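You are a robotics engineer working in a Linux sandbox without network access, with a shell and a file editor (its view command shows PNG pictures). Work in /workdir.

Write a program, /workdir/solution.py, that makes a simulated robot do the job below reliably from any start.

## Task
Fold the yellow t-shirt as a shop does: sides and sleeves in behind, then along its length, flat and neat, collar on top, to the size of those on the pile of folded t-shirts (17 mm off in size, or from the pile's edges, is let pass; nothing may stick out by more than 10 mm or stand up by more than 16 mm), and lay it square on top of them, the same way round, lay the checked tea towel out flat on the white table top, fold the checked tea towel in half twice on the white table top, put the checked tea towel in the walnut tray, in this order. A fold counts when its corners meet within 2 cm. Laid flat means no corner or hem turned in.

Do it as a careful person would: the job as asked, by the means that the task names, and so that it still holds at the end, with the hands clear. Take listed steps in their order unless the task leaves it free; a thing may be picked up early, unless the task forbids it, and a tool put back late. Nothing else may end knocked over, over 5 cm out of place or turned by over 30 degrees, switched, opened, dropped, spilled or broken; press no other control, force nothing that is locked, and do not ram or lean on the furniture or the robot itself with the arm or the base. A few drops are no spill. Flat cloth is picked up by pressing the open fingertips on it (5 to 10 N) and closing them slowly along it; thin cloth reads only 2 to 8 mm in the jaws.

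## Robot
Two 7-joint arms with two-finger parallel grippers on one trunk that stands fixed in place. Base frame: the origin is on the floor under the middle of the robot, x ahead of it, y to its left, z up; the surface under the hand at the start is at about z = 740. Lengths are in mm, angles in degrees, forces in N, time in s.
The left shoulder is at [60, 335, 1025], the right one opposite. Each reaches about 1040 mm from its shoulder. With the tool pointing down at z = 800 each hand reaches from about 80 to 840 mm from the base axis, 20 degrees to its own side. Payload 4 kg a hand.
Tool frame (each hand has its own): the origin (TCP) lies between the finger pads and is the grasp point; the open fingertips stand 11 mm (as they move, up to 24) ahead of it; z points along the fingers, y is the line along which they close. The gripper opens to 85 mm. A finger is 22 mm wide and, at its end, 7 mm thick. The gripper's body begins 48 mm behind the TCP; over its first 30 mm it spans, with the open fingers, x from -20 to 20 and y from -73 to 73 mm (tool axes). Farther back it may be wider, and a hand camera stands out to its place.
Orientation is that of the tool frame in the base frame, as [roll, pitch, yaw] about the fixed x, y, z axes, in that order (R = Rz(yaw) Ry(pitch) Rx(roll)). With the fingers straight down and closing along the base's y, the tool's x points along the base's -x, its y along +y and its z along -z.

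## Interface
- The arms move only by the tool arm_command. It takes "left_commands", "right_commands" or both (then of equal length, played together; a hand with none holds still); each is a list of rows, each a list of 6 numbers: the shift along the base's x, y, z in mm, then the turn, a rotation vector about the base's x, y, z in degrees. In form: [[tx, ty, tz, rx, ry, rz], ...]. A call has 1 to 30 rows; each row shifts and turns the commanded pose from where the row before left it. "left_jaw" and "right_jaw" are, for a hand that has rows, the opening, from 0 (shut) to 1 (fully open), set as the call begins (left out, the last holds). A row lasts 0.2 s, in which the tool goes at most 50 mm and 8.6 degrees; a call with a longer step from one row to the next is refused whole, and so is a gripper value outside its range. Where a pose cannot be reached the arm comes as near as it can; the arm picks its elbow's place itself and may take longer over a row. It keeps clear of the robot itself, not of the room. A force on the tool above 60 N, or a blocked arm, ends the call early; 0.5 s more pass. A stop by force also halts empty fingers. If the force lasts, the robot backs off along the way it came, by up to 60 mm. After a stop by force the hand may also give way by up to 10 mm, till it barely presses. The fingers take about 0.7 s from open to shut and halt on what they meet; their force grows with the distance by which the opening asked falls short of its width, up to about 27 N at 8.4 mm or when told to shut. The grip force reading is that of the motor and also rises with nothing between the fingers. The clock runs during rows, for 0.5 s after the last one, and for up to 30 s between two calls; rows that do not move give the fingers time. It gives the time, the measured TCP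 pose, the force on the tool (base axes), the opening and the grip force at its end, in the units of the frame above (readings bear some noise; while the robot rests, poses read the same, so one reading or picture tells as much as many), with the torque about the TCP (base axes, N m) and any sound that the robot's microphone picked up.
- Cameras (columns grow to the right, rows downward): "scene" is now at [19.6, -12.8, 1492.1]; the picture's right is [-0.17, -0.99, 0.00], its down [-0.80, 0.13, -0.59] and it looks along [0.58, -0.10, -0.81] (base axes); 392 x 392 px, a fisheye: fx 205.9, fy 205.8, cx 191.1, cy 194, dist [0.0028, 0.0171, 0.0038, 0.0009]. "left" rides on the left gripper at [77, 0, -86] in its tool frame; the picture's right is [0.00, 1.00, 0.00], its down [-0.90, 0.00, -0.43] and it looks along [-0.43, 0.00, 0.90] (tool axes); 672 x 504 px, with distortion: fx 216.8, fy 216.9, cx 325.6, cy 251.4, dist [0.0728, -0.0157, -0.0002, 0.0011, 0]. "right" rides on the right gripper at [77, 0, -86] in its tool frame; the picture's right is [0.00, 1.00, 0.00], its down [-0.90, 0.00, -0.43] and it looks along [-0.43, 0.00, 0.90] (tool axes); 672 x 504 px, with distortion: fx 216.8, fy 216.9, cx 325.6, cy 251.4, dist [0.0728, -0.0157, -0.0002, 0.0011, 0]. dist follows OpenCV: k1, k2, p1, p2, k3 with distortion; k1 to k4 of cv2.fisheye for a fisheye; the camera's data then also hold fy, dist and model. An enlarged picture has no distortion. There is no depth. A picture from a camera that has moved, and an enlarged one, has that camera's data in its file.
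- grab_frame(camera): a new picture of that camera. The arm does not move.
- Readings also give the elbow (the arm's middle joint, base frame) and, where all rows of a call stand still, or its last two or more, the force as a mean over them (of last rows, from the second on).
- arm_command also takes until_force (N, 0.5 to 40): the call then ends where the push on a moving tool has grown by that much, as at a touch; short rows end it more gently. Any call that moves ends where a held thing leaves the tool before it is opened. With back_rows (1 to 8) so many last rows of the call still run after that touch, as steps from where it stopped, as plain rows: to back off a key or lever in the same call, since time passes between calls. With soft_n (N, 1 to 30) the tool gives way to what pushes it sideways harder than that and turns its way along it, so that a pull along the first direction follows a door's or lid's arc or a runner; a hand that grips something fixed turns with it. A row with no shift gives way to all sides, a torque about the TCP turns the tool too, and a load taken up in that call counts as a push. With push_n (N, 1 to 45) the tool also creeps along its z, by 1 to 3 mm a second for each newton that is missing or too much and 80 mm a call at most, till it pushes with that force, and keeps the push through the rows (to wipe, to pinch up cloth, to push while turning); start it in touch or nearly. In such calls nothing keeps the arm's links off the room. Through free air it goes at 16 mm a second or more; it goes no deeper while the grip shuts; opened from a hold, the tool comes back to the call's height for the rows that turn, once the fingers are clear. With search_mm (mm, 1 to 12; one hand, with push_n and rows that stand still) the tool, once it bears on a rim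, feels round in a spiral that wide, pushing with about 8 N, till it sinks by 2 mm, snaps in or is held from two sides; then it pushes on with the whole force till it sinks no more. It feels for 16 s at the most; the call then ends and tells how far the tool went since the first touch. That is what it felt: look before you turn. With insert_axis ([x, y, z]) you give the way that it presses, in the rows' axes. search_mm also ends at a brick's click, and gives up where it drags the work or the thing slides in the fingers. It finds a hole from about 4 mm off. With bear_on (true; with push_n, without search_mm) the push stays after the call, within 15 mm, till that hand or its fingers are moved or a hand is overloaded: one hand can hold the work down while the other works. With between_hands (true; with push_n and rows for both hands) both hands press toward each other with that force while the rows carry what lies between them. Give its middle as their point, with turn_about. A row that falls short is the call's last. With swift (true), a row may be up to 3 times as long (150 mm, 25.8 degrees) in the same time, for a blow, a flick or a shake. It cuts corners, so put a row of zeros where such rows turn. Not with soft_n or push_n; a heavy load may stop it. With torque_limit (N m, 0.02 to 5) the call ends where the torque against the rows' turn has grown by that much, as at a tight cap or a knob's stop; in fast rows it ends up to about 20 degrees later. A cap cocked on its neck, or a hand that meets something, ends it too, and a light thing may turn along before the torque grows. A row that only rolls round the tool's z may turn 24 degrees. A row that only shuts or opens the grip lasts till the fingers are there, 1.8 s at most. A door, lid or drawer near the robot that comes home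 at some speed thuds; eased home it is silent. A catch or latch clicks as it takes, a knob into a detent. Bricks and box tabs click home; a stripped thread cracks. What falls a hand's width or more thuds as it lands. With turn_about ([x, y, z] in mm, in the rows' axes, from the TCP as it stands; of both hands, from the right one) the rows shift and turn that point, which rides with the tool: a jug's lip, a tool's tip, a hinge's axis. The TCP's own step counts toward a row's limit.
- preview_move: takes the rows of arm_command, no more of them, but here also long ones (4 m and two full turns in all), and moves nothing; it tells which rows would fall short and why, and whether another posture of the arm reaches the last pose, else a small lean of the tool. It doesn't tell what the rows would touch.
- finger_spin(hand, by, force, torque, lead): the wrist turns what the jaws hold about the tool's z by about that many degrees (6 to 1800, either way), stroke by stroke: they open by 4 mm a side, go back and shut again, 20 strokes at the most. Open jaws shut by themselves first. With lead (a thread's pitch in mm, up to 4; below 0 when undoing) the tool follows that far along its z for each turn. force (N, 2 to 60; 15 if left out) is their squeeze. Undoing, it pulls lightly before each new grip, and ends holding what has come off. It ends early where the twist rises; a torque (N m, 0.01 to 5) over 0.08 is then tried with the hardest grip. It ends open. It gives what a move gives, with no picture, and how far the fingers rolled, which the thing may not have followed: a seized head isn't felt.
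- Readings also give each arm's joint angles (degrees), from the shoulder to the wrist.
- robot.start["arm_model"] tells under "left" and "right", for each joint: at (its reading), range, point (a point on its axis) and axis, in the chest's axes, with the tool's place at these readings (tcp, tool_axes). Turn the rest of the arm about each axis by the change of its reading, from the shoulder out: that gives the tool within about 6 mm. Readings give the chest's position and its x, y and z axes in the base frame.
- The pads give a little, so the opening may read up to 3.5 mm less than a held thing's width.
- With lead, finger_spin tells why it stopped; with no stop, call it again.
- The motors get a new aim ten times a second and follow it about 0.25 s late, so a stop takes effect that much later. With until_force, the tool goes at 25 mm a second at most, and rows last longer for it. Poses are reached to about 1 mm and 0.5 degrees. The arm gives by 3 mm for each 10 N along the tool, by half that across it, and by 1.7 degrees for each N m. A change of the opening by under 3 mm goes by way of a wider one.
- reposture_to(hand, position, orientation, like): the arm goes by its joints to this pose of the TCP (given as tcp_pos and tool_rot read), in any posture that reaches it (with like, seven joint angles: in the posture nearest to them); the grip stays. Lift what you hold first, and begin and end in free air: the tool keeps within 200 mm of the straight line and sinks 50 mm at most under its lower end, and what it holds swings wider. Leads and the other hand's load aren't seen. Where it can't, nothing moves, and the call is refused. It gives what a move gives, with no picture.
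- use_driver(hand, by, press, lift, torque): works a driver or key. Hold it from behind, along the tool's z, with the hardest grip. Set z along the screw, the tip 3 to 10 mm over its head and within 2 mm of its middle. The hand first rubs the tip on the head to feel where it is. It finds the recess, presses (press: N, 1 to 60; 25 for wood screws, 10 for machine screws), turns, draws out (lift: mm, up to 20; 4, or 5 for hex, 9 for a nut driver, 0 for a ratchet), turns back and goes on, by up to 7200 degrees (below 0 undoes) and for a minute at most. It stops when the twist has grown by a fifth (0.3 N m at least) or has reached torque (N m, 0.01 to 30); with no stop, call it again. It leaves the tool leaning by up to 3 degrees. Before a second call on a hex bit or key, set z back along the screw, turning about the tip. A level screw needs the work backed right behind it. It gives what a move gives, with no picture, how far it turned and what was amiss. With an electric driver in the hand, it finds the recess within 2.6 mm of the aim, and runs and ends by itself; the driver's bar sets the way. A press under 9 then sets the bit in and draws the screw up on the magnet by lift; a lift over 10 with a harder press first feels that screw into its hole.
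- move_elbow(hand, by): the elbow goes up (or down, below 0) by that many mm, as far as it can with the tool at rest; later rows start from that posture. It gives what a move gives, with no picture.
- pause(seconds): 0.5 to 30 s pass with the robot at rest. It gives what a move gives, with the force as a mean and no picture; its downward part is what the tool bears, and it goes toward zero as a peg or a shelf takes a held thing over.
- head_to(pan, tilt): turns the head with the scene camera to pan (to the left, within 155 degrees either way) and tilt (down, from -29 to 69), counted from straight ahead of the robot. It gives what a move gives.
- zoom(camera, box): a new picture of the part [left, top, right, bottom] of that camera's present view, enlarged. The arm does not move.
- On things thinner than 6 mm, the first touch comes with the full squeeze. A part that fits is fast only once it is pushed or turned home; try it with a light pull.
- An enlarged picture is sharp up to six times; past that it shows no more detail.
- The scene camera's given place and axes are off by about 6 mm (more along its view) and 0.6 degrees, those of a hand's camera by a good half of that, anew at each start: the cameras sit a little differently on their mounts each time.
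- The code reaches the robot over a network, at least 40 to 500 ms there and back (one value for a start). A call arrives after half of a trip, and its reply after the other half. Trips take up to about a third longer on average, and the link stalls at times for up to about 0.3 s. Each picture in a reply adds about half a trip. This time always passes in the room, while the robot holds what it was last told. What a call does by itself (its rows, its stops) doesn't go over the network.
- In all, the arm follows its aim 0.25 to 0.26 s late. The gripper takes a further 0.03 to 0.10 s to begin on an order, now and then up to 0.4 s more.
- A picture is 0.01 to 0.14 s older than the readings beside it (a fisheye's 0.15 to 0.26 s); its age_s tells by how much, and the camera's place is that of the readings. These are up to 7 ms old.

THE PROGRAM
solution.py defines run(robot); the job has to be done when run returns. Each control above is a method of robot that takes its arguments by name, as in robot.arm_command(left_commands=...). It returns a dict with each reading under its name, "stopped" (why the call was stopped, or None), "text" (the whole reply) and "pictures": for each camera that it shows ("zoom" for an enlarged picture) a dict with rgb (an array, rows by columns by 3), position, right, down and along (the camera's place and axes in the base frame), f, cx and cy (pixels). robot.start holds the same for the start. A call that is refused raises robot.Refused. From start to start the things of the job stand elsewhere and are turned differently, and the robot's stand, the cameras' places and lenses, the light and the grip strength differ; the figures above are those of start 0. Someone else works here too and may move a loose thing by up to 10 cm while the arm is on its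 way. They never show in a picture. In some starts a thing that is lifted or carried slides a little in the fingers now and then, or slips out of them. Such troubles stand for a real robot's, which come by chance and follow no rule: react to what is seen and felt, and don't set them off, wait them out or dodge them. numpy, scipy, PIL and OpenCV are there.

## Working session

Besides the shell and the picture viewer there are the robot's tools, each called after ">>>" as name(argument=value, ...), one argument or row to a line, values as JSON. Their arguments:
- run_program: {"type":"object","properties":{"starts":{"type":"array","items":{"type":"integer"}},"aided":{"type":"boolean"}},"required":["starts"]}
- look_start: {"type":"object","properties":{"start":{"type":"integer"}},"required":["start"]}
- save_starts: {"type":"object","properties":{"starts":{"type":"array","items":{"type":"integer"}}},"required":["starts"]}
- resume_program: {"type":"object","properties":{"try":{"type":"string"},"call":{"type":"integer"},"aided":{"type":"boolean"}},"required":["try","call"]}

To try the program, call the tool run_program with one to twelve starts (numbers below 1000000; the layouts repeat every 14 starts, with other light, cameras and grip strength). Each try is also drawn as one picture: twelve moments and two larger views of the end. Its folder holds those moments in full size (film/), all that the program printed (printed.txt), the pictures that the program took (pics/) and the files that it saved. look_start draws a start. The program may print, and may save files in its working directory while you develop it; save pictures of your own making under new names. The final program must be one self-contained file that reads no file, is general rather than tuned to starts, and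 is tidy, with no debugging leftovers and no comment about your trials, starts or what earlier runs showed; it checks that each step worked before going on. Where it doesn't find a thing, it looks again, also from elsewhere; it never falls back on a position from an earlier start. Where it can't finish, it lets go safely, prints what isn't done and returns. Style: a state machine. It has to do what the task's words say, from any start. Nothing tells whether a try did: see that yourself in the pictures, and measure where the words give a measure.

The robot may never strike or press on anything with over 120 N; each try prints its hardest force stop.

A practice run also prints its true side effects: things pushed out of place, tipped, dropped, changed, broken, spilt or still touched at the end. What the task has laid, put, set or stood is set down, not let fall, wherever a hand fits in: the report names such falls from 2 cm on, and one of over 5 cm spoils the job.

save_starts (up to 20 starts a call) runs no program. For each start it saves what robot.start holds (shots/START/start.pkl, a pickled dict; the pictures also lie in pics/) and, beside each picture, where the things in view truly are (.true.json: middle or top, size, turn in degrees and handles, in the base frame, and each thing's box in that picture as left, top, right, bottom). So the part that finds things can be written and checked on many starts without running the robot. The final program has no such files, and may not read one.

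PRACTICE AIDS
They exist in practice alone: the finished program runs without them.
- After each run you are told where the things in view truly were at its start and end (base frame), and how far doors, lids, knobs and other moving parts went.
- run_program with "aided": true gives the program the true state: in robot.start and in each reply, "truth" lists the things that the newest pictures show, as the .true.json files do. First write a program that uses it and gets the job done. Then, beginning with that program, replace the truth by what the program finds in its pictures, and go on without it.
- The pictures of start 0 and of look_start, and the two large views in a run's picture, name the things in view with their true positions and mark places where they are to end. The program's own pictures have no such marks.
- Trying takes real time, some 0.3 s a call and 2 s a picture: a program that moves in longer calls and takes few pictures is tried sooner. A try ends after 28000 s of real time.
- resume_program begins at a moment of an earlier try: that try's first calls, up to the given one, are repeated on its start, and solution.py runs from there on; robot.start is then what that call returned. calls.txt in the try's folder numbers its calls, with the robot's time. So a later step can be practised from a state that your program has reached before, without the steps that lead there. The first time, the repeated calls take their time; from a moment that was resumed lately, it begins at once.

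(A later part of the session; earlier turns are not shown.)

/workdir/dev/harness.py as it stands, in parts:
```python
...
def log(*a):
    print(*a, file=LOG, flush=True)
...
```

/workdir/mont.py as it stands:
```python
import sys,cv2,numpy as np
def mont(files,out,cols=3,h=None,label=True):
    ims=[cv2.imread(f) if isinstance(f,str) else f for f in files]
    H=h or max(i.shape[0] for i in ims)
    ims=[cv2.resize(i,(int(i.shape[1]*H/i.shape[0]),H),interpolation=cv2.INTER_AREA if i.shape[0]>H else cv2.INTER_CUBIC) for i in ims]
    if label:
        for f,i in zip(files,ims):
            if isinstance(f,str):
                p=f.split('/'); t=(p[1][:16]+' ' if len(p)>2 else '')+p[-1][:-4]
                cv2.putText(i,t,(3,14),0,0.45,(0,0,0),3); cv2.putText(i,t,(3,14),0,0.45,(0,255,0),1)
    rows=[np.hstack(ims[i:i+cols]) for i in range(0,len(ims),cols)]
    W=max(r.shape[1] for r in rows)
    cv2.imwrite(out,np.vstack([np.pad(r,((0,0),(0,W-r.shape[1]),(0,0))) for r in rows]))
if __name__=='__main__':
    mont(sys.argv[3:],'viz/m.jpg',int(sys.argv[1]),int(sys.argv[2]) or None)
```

View /workdir/viz/m.jpg

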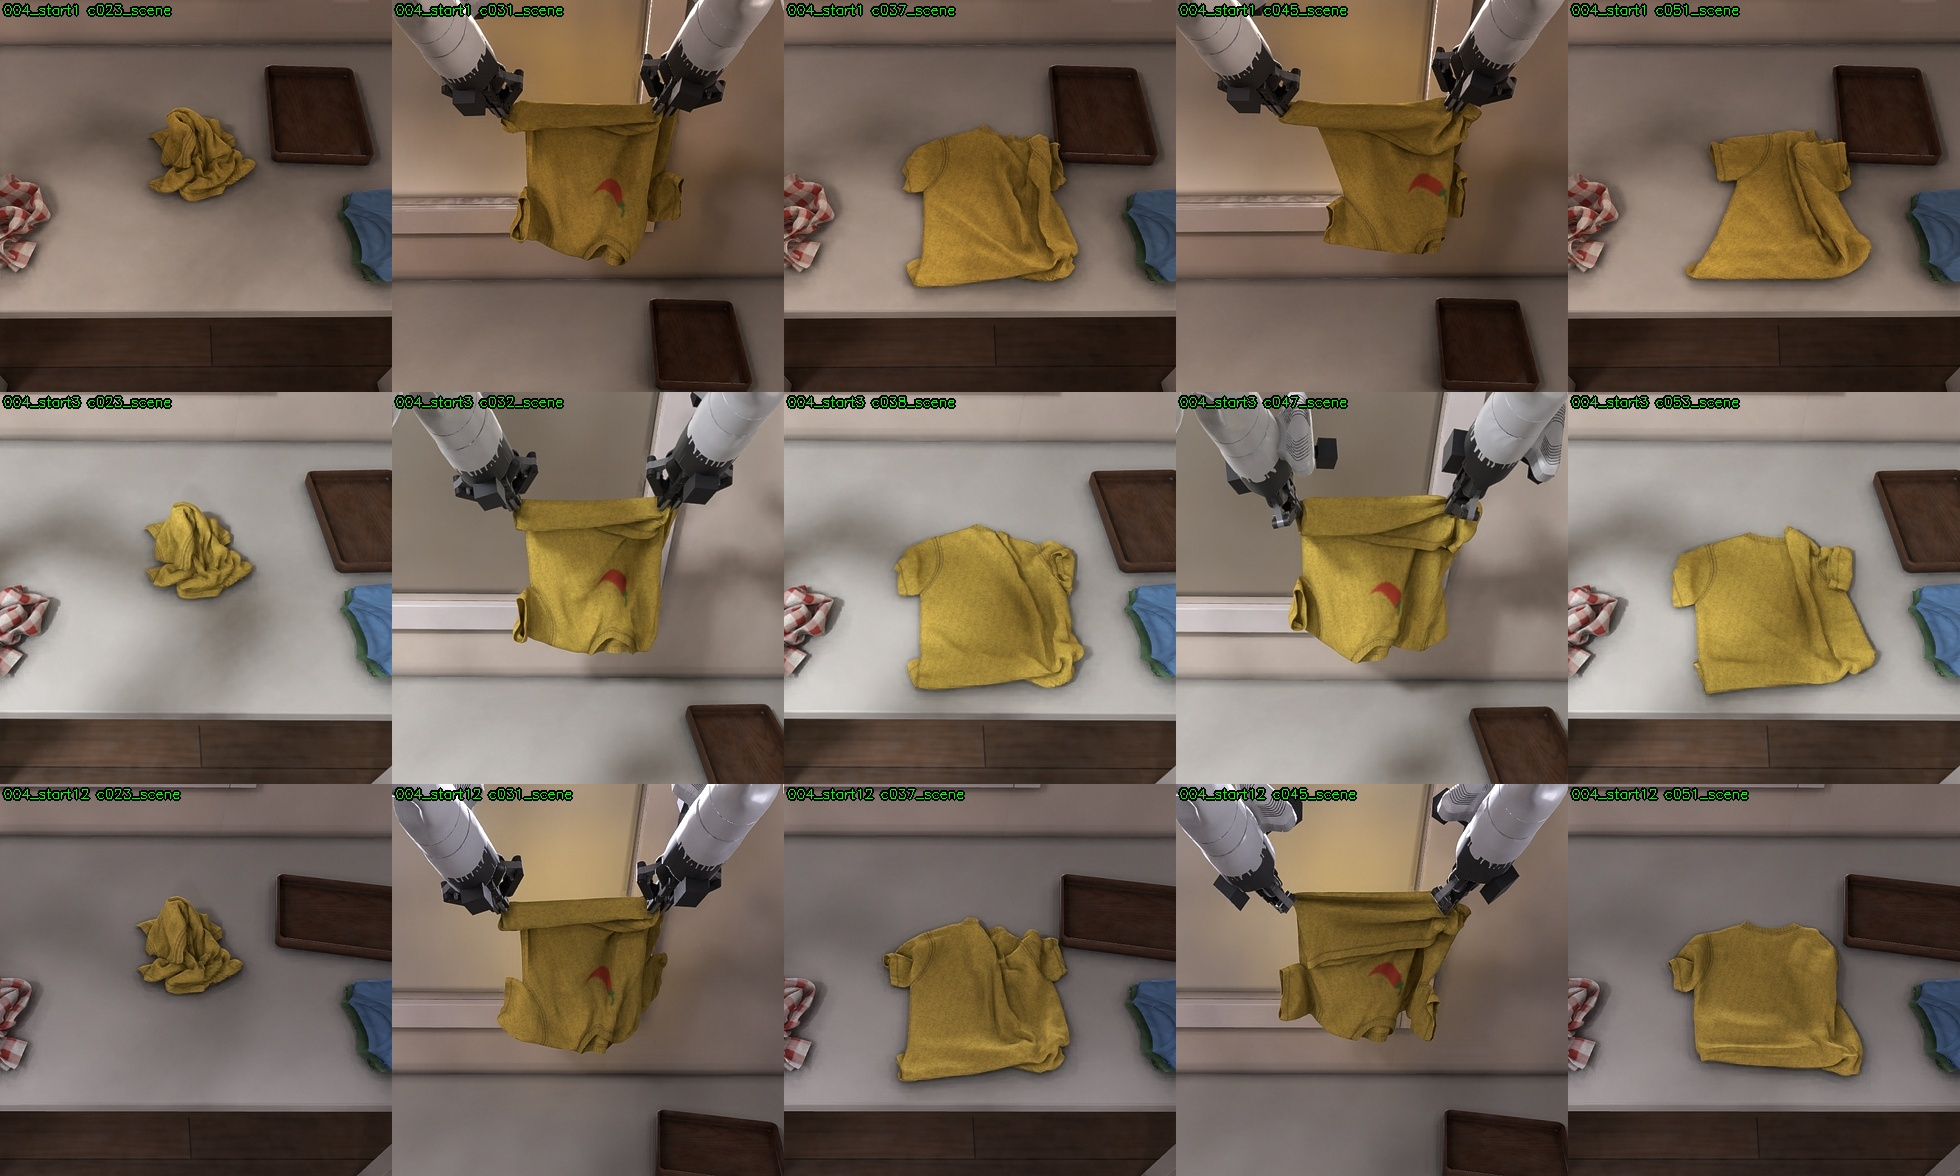

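View /workdir/viz/m2.jpg

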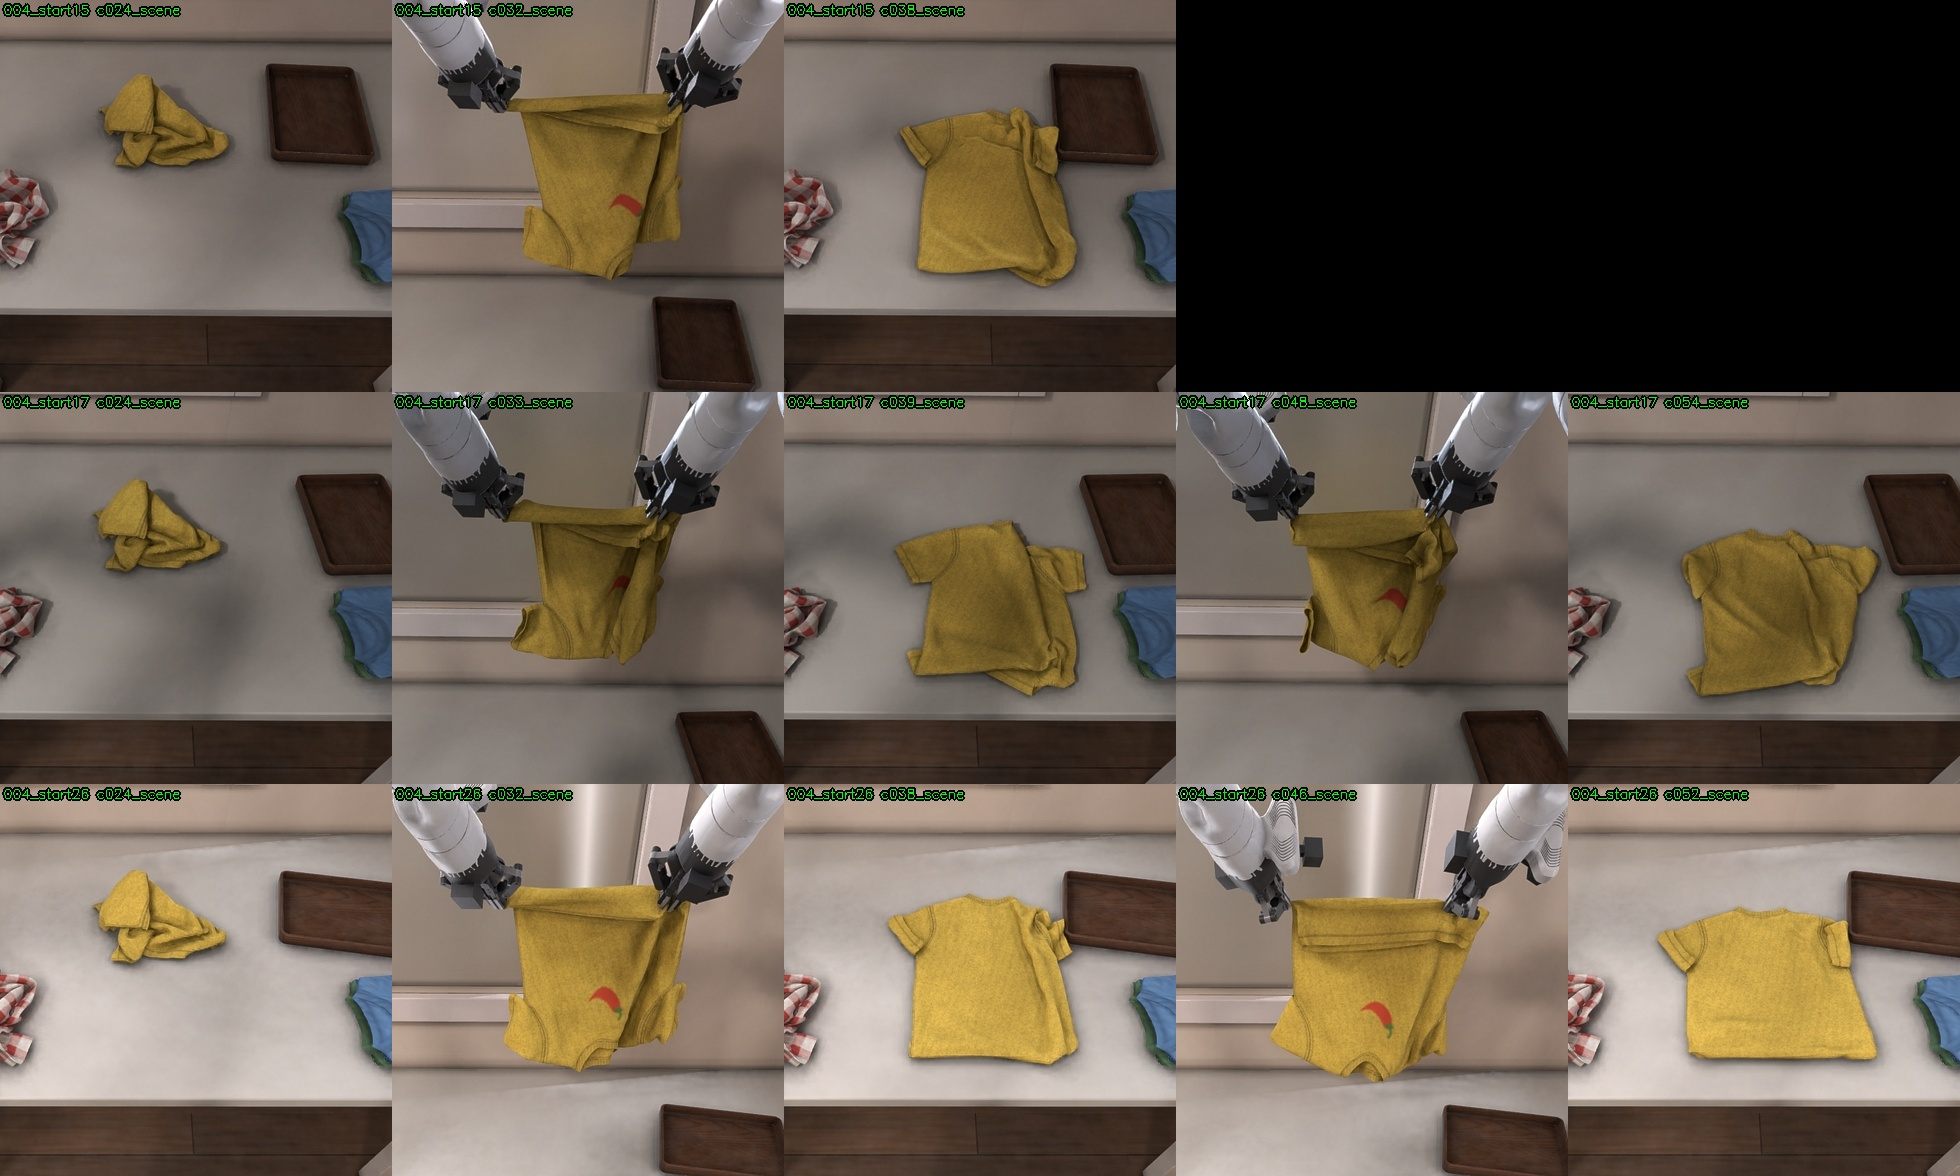

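```bash
cd /workdir; python3 - <<'EOF'
from mont import mont
import glob,numpy as np
fs=[]
for s,idx in ((7,[0,1,2,3]),(21,[1,2,3]),(11,[0,2,3,6,8,12]),(29,[2,3,6,8]),(31,[2,3,6])):
    f=sorted(glob.glob(f'runs/004_start{s}/c*.png'))[8:]
    fs+=[f[i] for i in idx if i<len(f)]
mont(fs,'viz/m.jpg',5,392)
EOF
for s in 7 21 25; do tail -22 runs/004_start$s/log.txt | head -10| sed "s/arm_command //; s/'corners.*//" | cut -c1-120; done;  grep -h -A2 "jaw': 0.0" runs/004_start{11,29,31}/log.txt | grep -v "rows 1[0-9]" | cut -c1-60 | grep -v 'w0.[01] g.. q..\?.\?, 3'; grep -h "SPAN\| T check" runs/004_start{11,29,31}/log.txt | cut -c1-130
```

```text
      l [598.9, 416.2, 764.3] F[-1.8, -0.4, 5.7] w36.2 g0 q[-10, 50, -1, 85, 1, 45, 8]
      r [483.8, 133.7, 767.2] F[-0.3, -0.3, 4.8] w36.1 g0 q[42, 60, -12, 62, 12, 59, -55]
32 real 39.4 (198) sim 65.5 rows 1 {'left_jaw': 0.0, 'right_jaw': 0.0, 'push_n': 7.0} 
      l [599.6, 415.6, 765.7] F[-0.7, -1.3, 8.5] w2.5 g6 q[-10, 50, -1, 84, 2, 45, 8]
      r [483.7, 135.4, 767.9] F[-1.1, 1.5, 6.7] w0.1 g24 q[42, 60, -12, 62, 12, 59, -54]
Traceback (most recent call last):
  File "solution.py", line 436, in run
    try: exp(robot)
         ~~~^^^^^^^
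  File "solution.py", line 522, in exp
      l [537.7, 463.3, 764.5] F[-1.1, 0.3, 5.3] w36.5 g0 q[-21, 46, -8, 95, 9, 40, 8]
32 real 8.7 (158) sim 58.4 rows 1 {'left_jaw': 0.0, 'right_jaw': 0.0, 'push_n': 7.0} 
      l [538.5, 463.0, 766.2] F[-1.0, -0.7, 7.2] w3.3 g30 q[-21, 46, -8, 95, 9, 40, 8]
      r [572.2, 57.9, 766.0] F[0.5, 2.3, 6.4] w0.0 g24 q[32, 61, -11, 59, 10, 60, -43]
Traceback (most recent call last):
  File "solution.py", line 436, in run
    try: exp(robot)
         ~~~^^^^^^^
  File "solution.py", line 522, in exp
15 zoom real 1.3 (39)
16 preview_move real 0.5 (39) every row is in reach
17 real 3.4 (43) sim 31.9 rows 9 {'left_jaw': 0.42} 
      l [573.3, 513.7, 765.8] F[0.6, -1.0, 0.4] w35.8 g0 q[-16, 50, 6, 86, -7, 45, -17]
18 real 4.9 (48) sim 33.2 rows 3 {'push_n': 7.0} 
      l [573.7, 513.6, 765.2] F[-0.4, -0.6, 5.4] w35.8 g0 q[-16, 50, 7, 86, -7, 45, -18]
19 real 18.5 (66) sim 38.9 rows 1 {'left_jaw': 0.0, 'push_n': 7.0} 
      l [574.3, 516.2, 766.4] F[0.5, 1.6, 7.4] w5.5 g4 q[-16, 50, 6, 85, -7, 45, -17]
Traceback (most recent call last):
  File "solution.py", line 436, in run
      l [418.3, 230.7, 823.4] F[-0.3, -0.3, -0.3] w0.0 g34 q
--
19 arm_command real 20.6 (66) sim 37.6 rows 1 {'left_jaw': 0
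      l [573.3, 510.3, 766.3] F[-0.6, -0.1, 6.5] w5.7 g6 q[-
20 arm_command real 25.0 (91) sim 43.2 rows 25  
--
32 arm_command real 26.8 (171) sim 65.2 rows 1 {'left_jaw': 
      l [539.8, 539.0, 766.3] F[-0.5, -0.5, 7.0] w3.4 g42 q[
      r [535.6, 110.7, 765.3] F[1.2, 0.6, 6.0] w2.8 g16 q[38
--
48 arm_command real 23.2 (254) sim 93.9 rows 1 {'left_jaw': 
      l [413.0, 357.8, 766.4] F[2.5, -1.9, 7.9] w3.5 g17 q[-
      r [560.9, 248.0, 767.3] F[-3.4, 1.7, 7.0] w1.6 g42 q[5
--
      l [418.3, 80.5, 822.4] F[0.4, -1.2, -0.5] w0.0 g21 q[2
      r [420.6, -189.8, 823.3] F[0.3, 0.4, -0.1] w0.0 g22 q[
--
19 arm_command real 29.2 (76) sim 39.5 rows 1 {'left_jaw': 0
      l [541.8, 432.4, 768.1] F[0.4, 0.3, 6.2] w3.1 g8 q[-8,
20 arm_command real 33.1 (109) sim 45.5 rows 26  
--
32 arm_command real 32.8 (215) sim 70.0 rows 1 {'left_jaw': 
      l [537.8, 323.4, 767.9] F[1.2, -1.8, 7.7] w3.3 g6 q[-3
      r [571.7, 21.3, 767.2] F[-0.2, 0.8, 6.7] w2.9 g12 q[30
--
      l [419.1, 29.1, 824.1] F[-0.3, -0.8, -0.5] w0.2 g26 q[
      r [420.4, -240.1, 824.4] F[0.2, 0.4, -0.0] w0.1 g27 q[
--
19 arm_command real 23.3 (72) sim 43.3 rows 1 {'left_jaw': 0
      l [575.0, 343.9, 767.0] F[-1.4, -0.9, 7.4] w2.9 g9 q[-
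20 arm_command real 32.4 (105) sim 49.4 rows 26  
--
32 arm_command real 33.1 (209) sim 76.1 rows 1 {'left_jaw': 
      l [558.2, 336.2, 766.2] F[1.2, -4.5, 6.2] w2.8 g34 q[-
      r [580.0, 32.5, 768.7] F[-0.6, 2.0, 7.4] w3.5 g7 q[31,
   T checke {'own_corners': [[648, -54, 962], [594, -64, 892], [520, -56, 1214], [556, -68, 1321]], 'lies_open': 0.08, 'top_z': 13
   T checke {'own_corners': [[592, 165, 745], [537, 88, 741], [556, 459, 741], [539, 560, 741]], 'lies_open': 0.5, 'top_z': 772, '
   T checke {'own_corners': [[717, 28, 839], [711, -104, 1041], [765, 271, 930], [707, 360, 1040]], 'lies_open': 0.34, 'top_z': 10
SPAN 464.96948605930936
   T checke {'own_corners': [[693, 33, 845], [709, -110, 1040], [809, 269, 945], [709, 368, 1039]], 'lies_open': 0.36, 'top_z': 10
   T checke {'own_corners': [[581, 26, 744], [420, -106, 741], [581, 267, 741], [419, 367, 741]], 'lies_open': 0.49, 'top_z': 766,
   T checke {'own_corners': [[584, 21, 744], [416, -118, 741], [581, 262, 741], [409, 380, 741]], 'lies_open': 0.53, 'top_z': 762,
   T checke {'own_corners': [[979, 225, 899], [861, 24, 846], [861, 25, 1256], [856, 233, 1251]], 'lies_open': 0.09, 'top_z': 1268
SPAN 195.64581353831178
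   T checke {'own_corners': [[928, 235, 889], [857, 30, 846], [861, 22, 1255], [854, 229, 1252]], 'lies_open': 0.1, 'top_z': 1269,
   T checke {'own_corners': [[596, -227, 939], [514, -156, 901], [591, -238, 1153], [606, -209, 1316]], 'lies_open': 0.11, 'top_z'
   T checke {'own_corners': [[575, -1, 741], [501, 32, 741], [550, 194, 758], [540, 347, 744]], 'lies_open': 0.35, 'top_z': 776, '
   T checke {'own_corners': [[755, -213, 1089], [693, -160, 833], [772, 48, 1011], [768, 150, 982]], 'lies_open': 0.24, 'top_z': 1
SPAN 428.2653612397356
   T checke {'own_corners': [[754, -245, 1088], [725, -125, 855], [758, 69, 1037], [751, 136, 989]], 'lies_open': 0.21, 'top_z': 1
   T checke {'own_corners': [[425, -241, 743], [618, -132, 743], [455, 71, 757], [489, 137, 741]], 'lies_open': 0.47, 'top_z': 775
   T checke {'own_corners': [[417, -243, 743], [618, -132, 743], [442, 53, 747], [489, 136, 741]], 'lies_open': 0.51, 'top_z': 766
   T checke {'own_corners': [[648, -309, 971], [583, -227, 876], [495, -246, 1101], [575, -261, 1320]], 'lies_open': 0.09, 'top_z'
   T checke {'own_corners': [[630, -46, 741], [586, 11, 741], [450, 115, 741], [558, 362, 742]], 'lies_open': 0.36, 'top_z': 782, 
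```

View /workdir/viz/m.jpg

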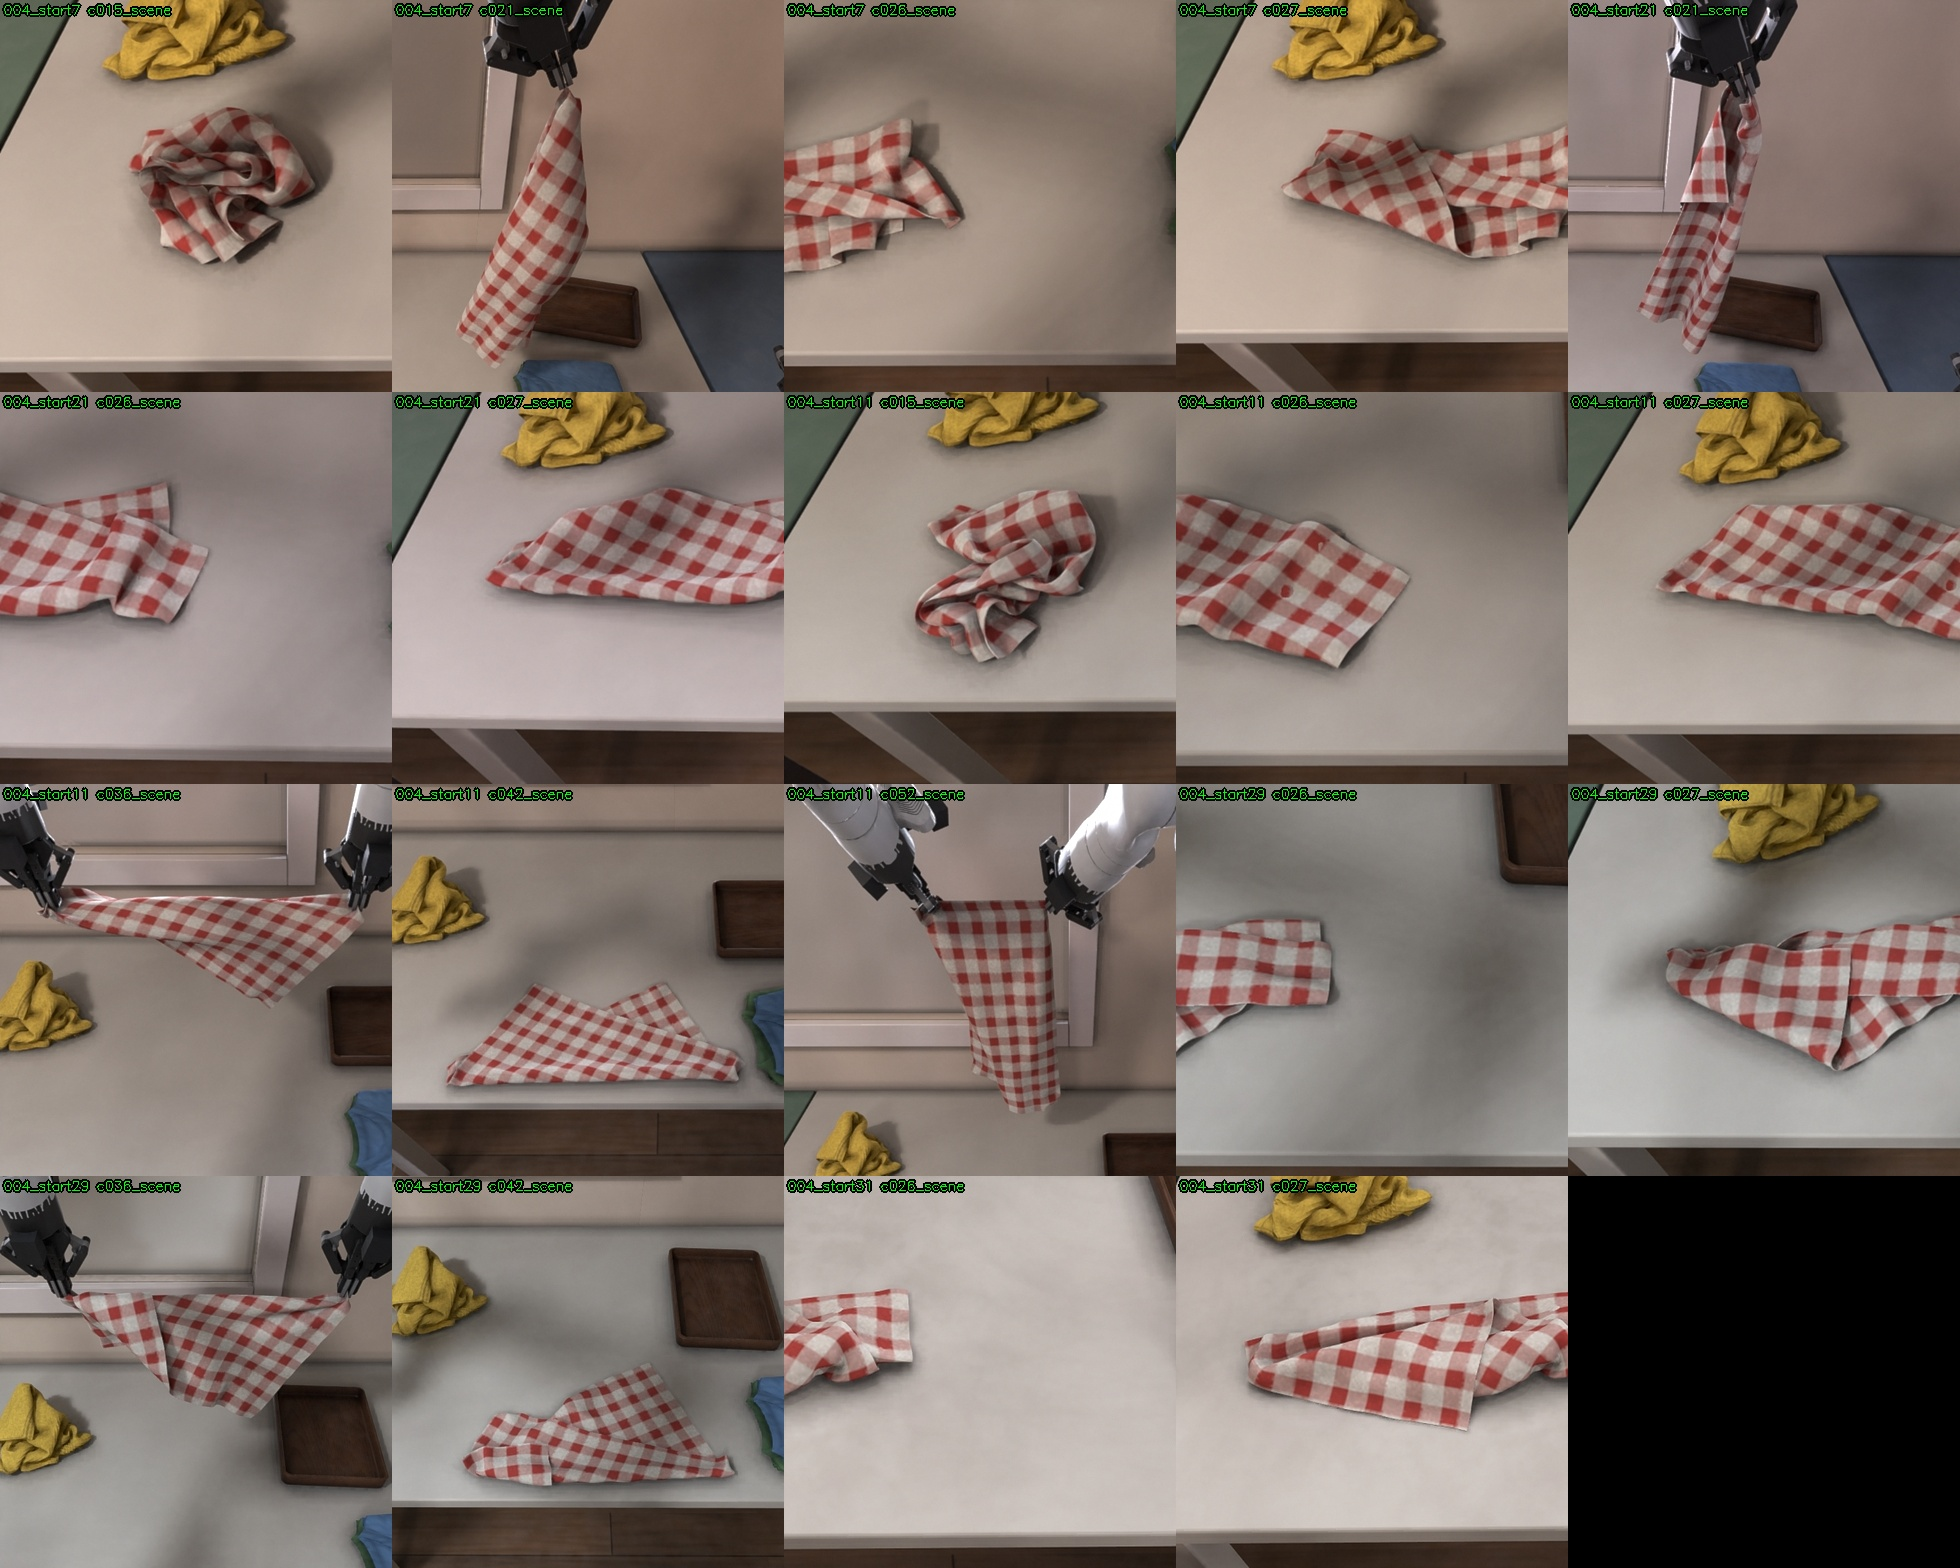

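```bash
cd /workdir
python3 - <<'EOF'
from mont import mont
import glob,numpy as np
fs=[]
for s,idx in ((26,[1,2,3,4,7]),(7,[1,2,4,5,6])):
    f=sorted(glob.glob(f'runs/004_start{s}/c*.png'))
    fs+=[f[i] for i in idx if i<len(f)]
mont(fs,'viz/m.jpg',5,392)
EOF
```

```text
(no output)
```

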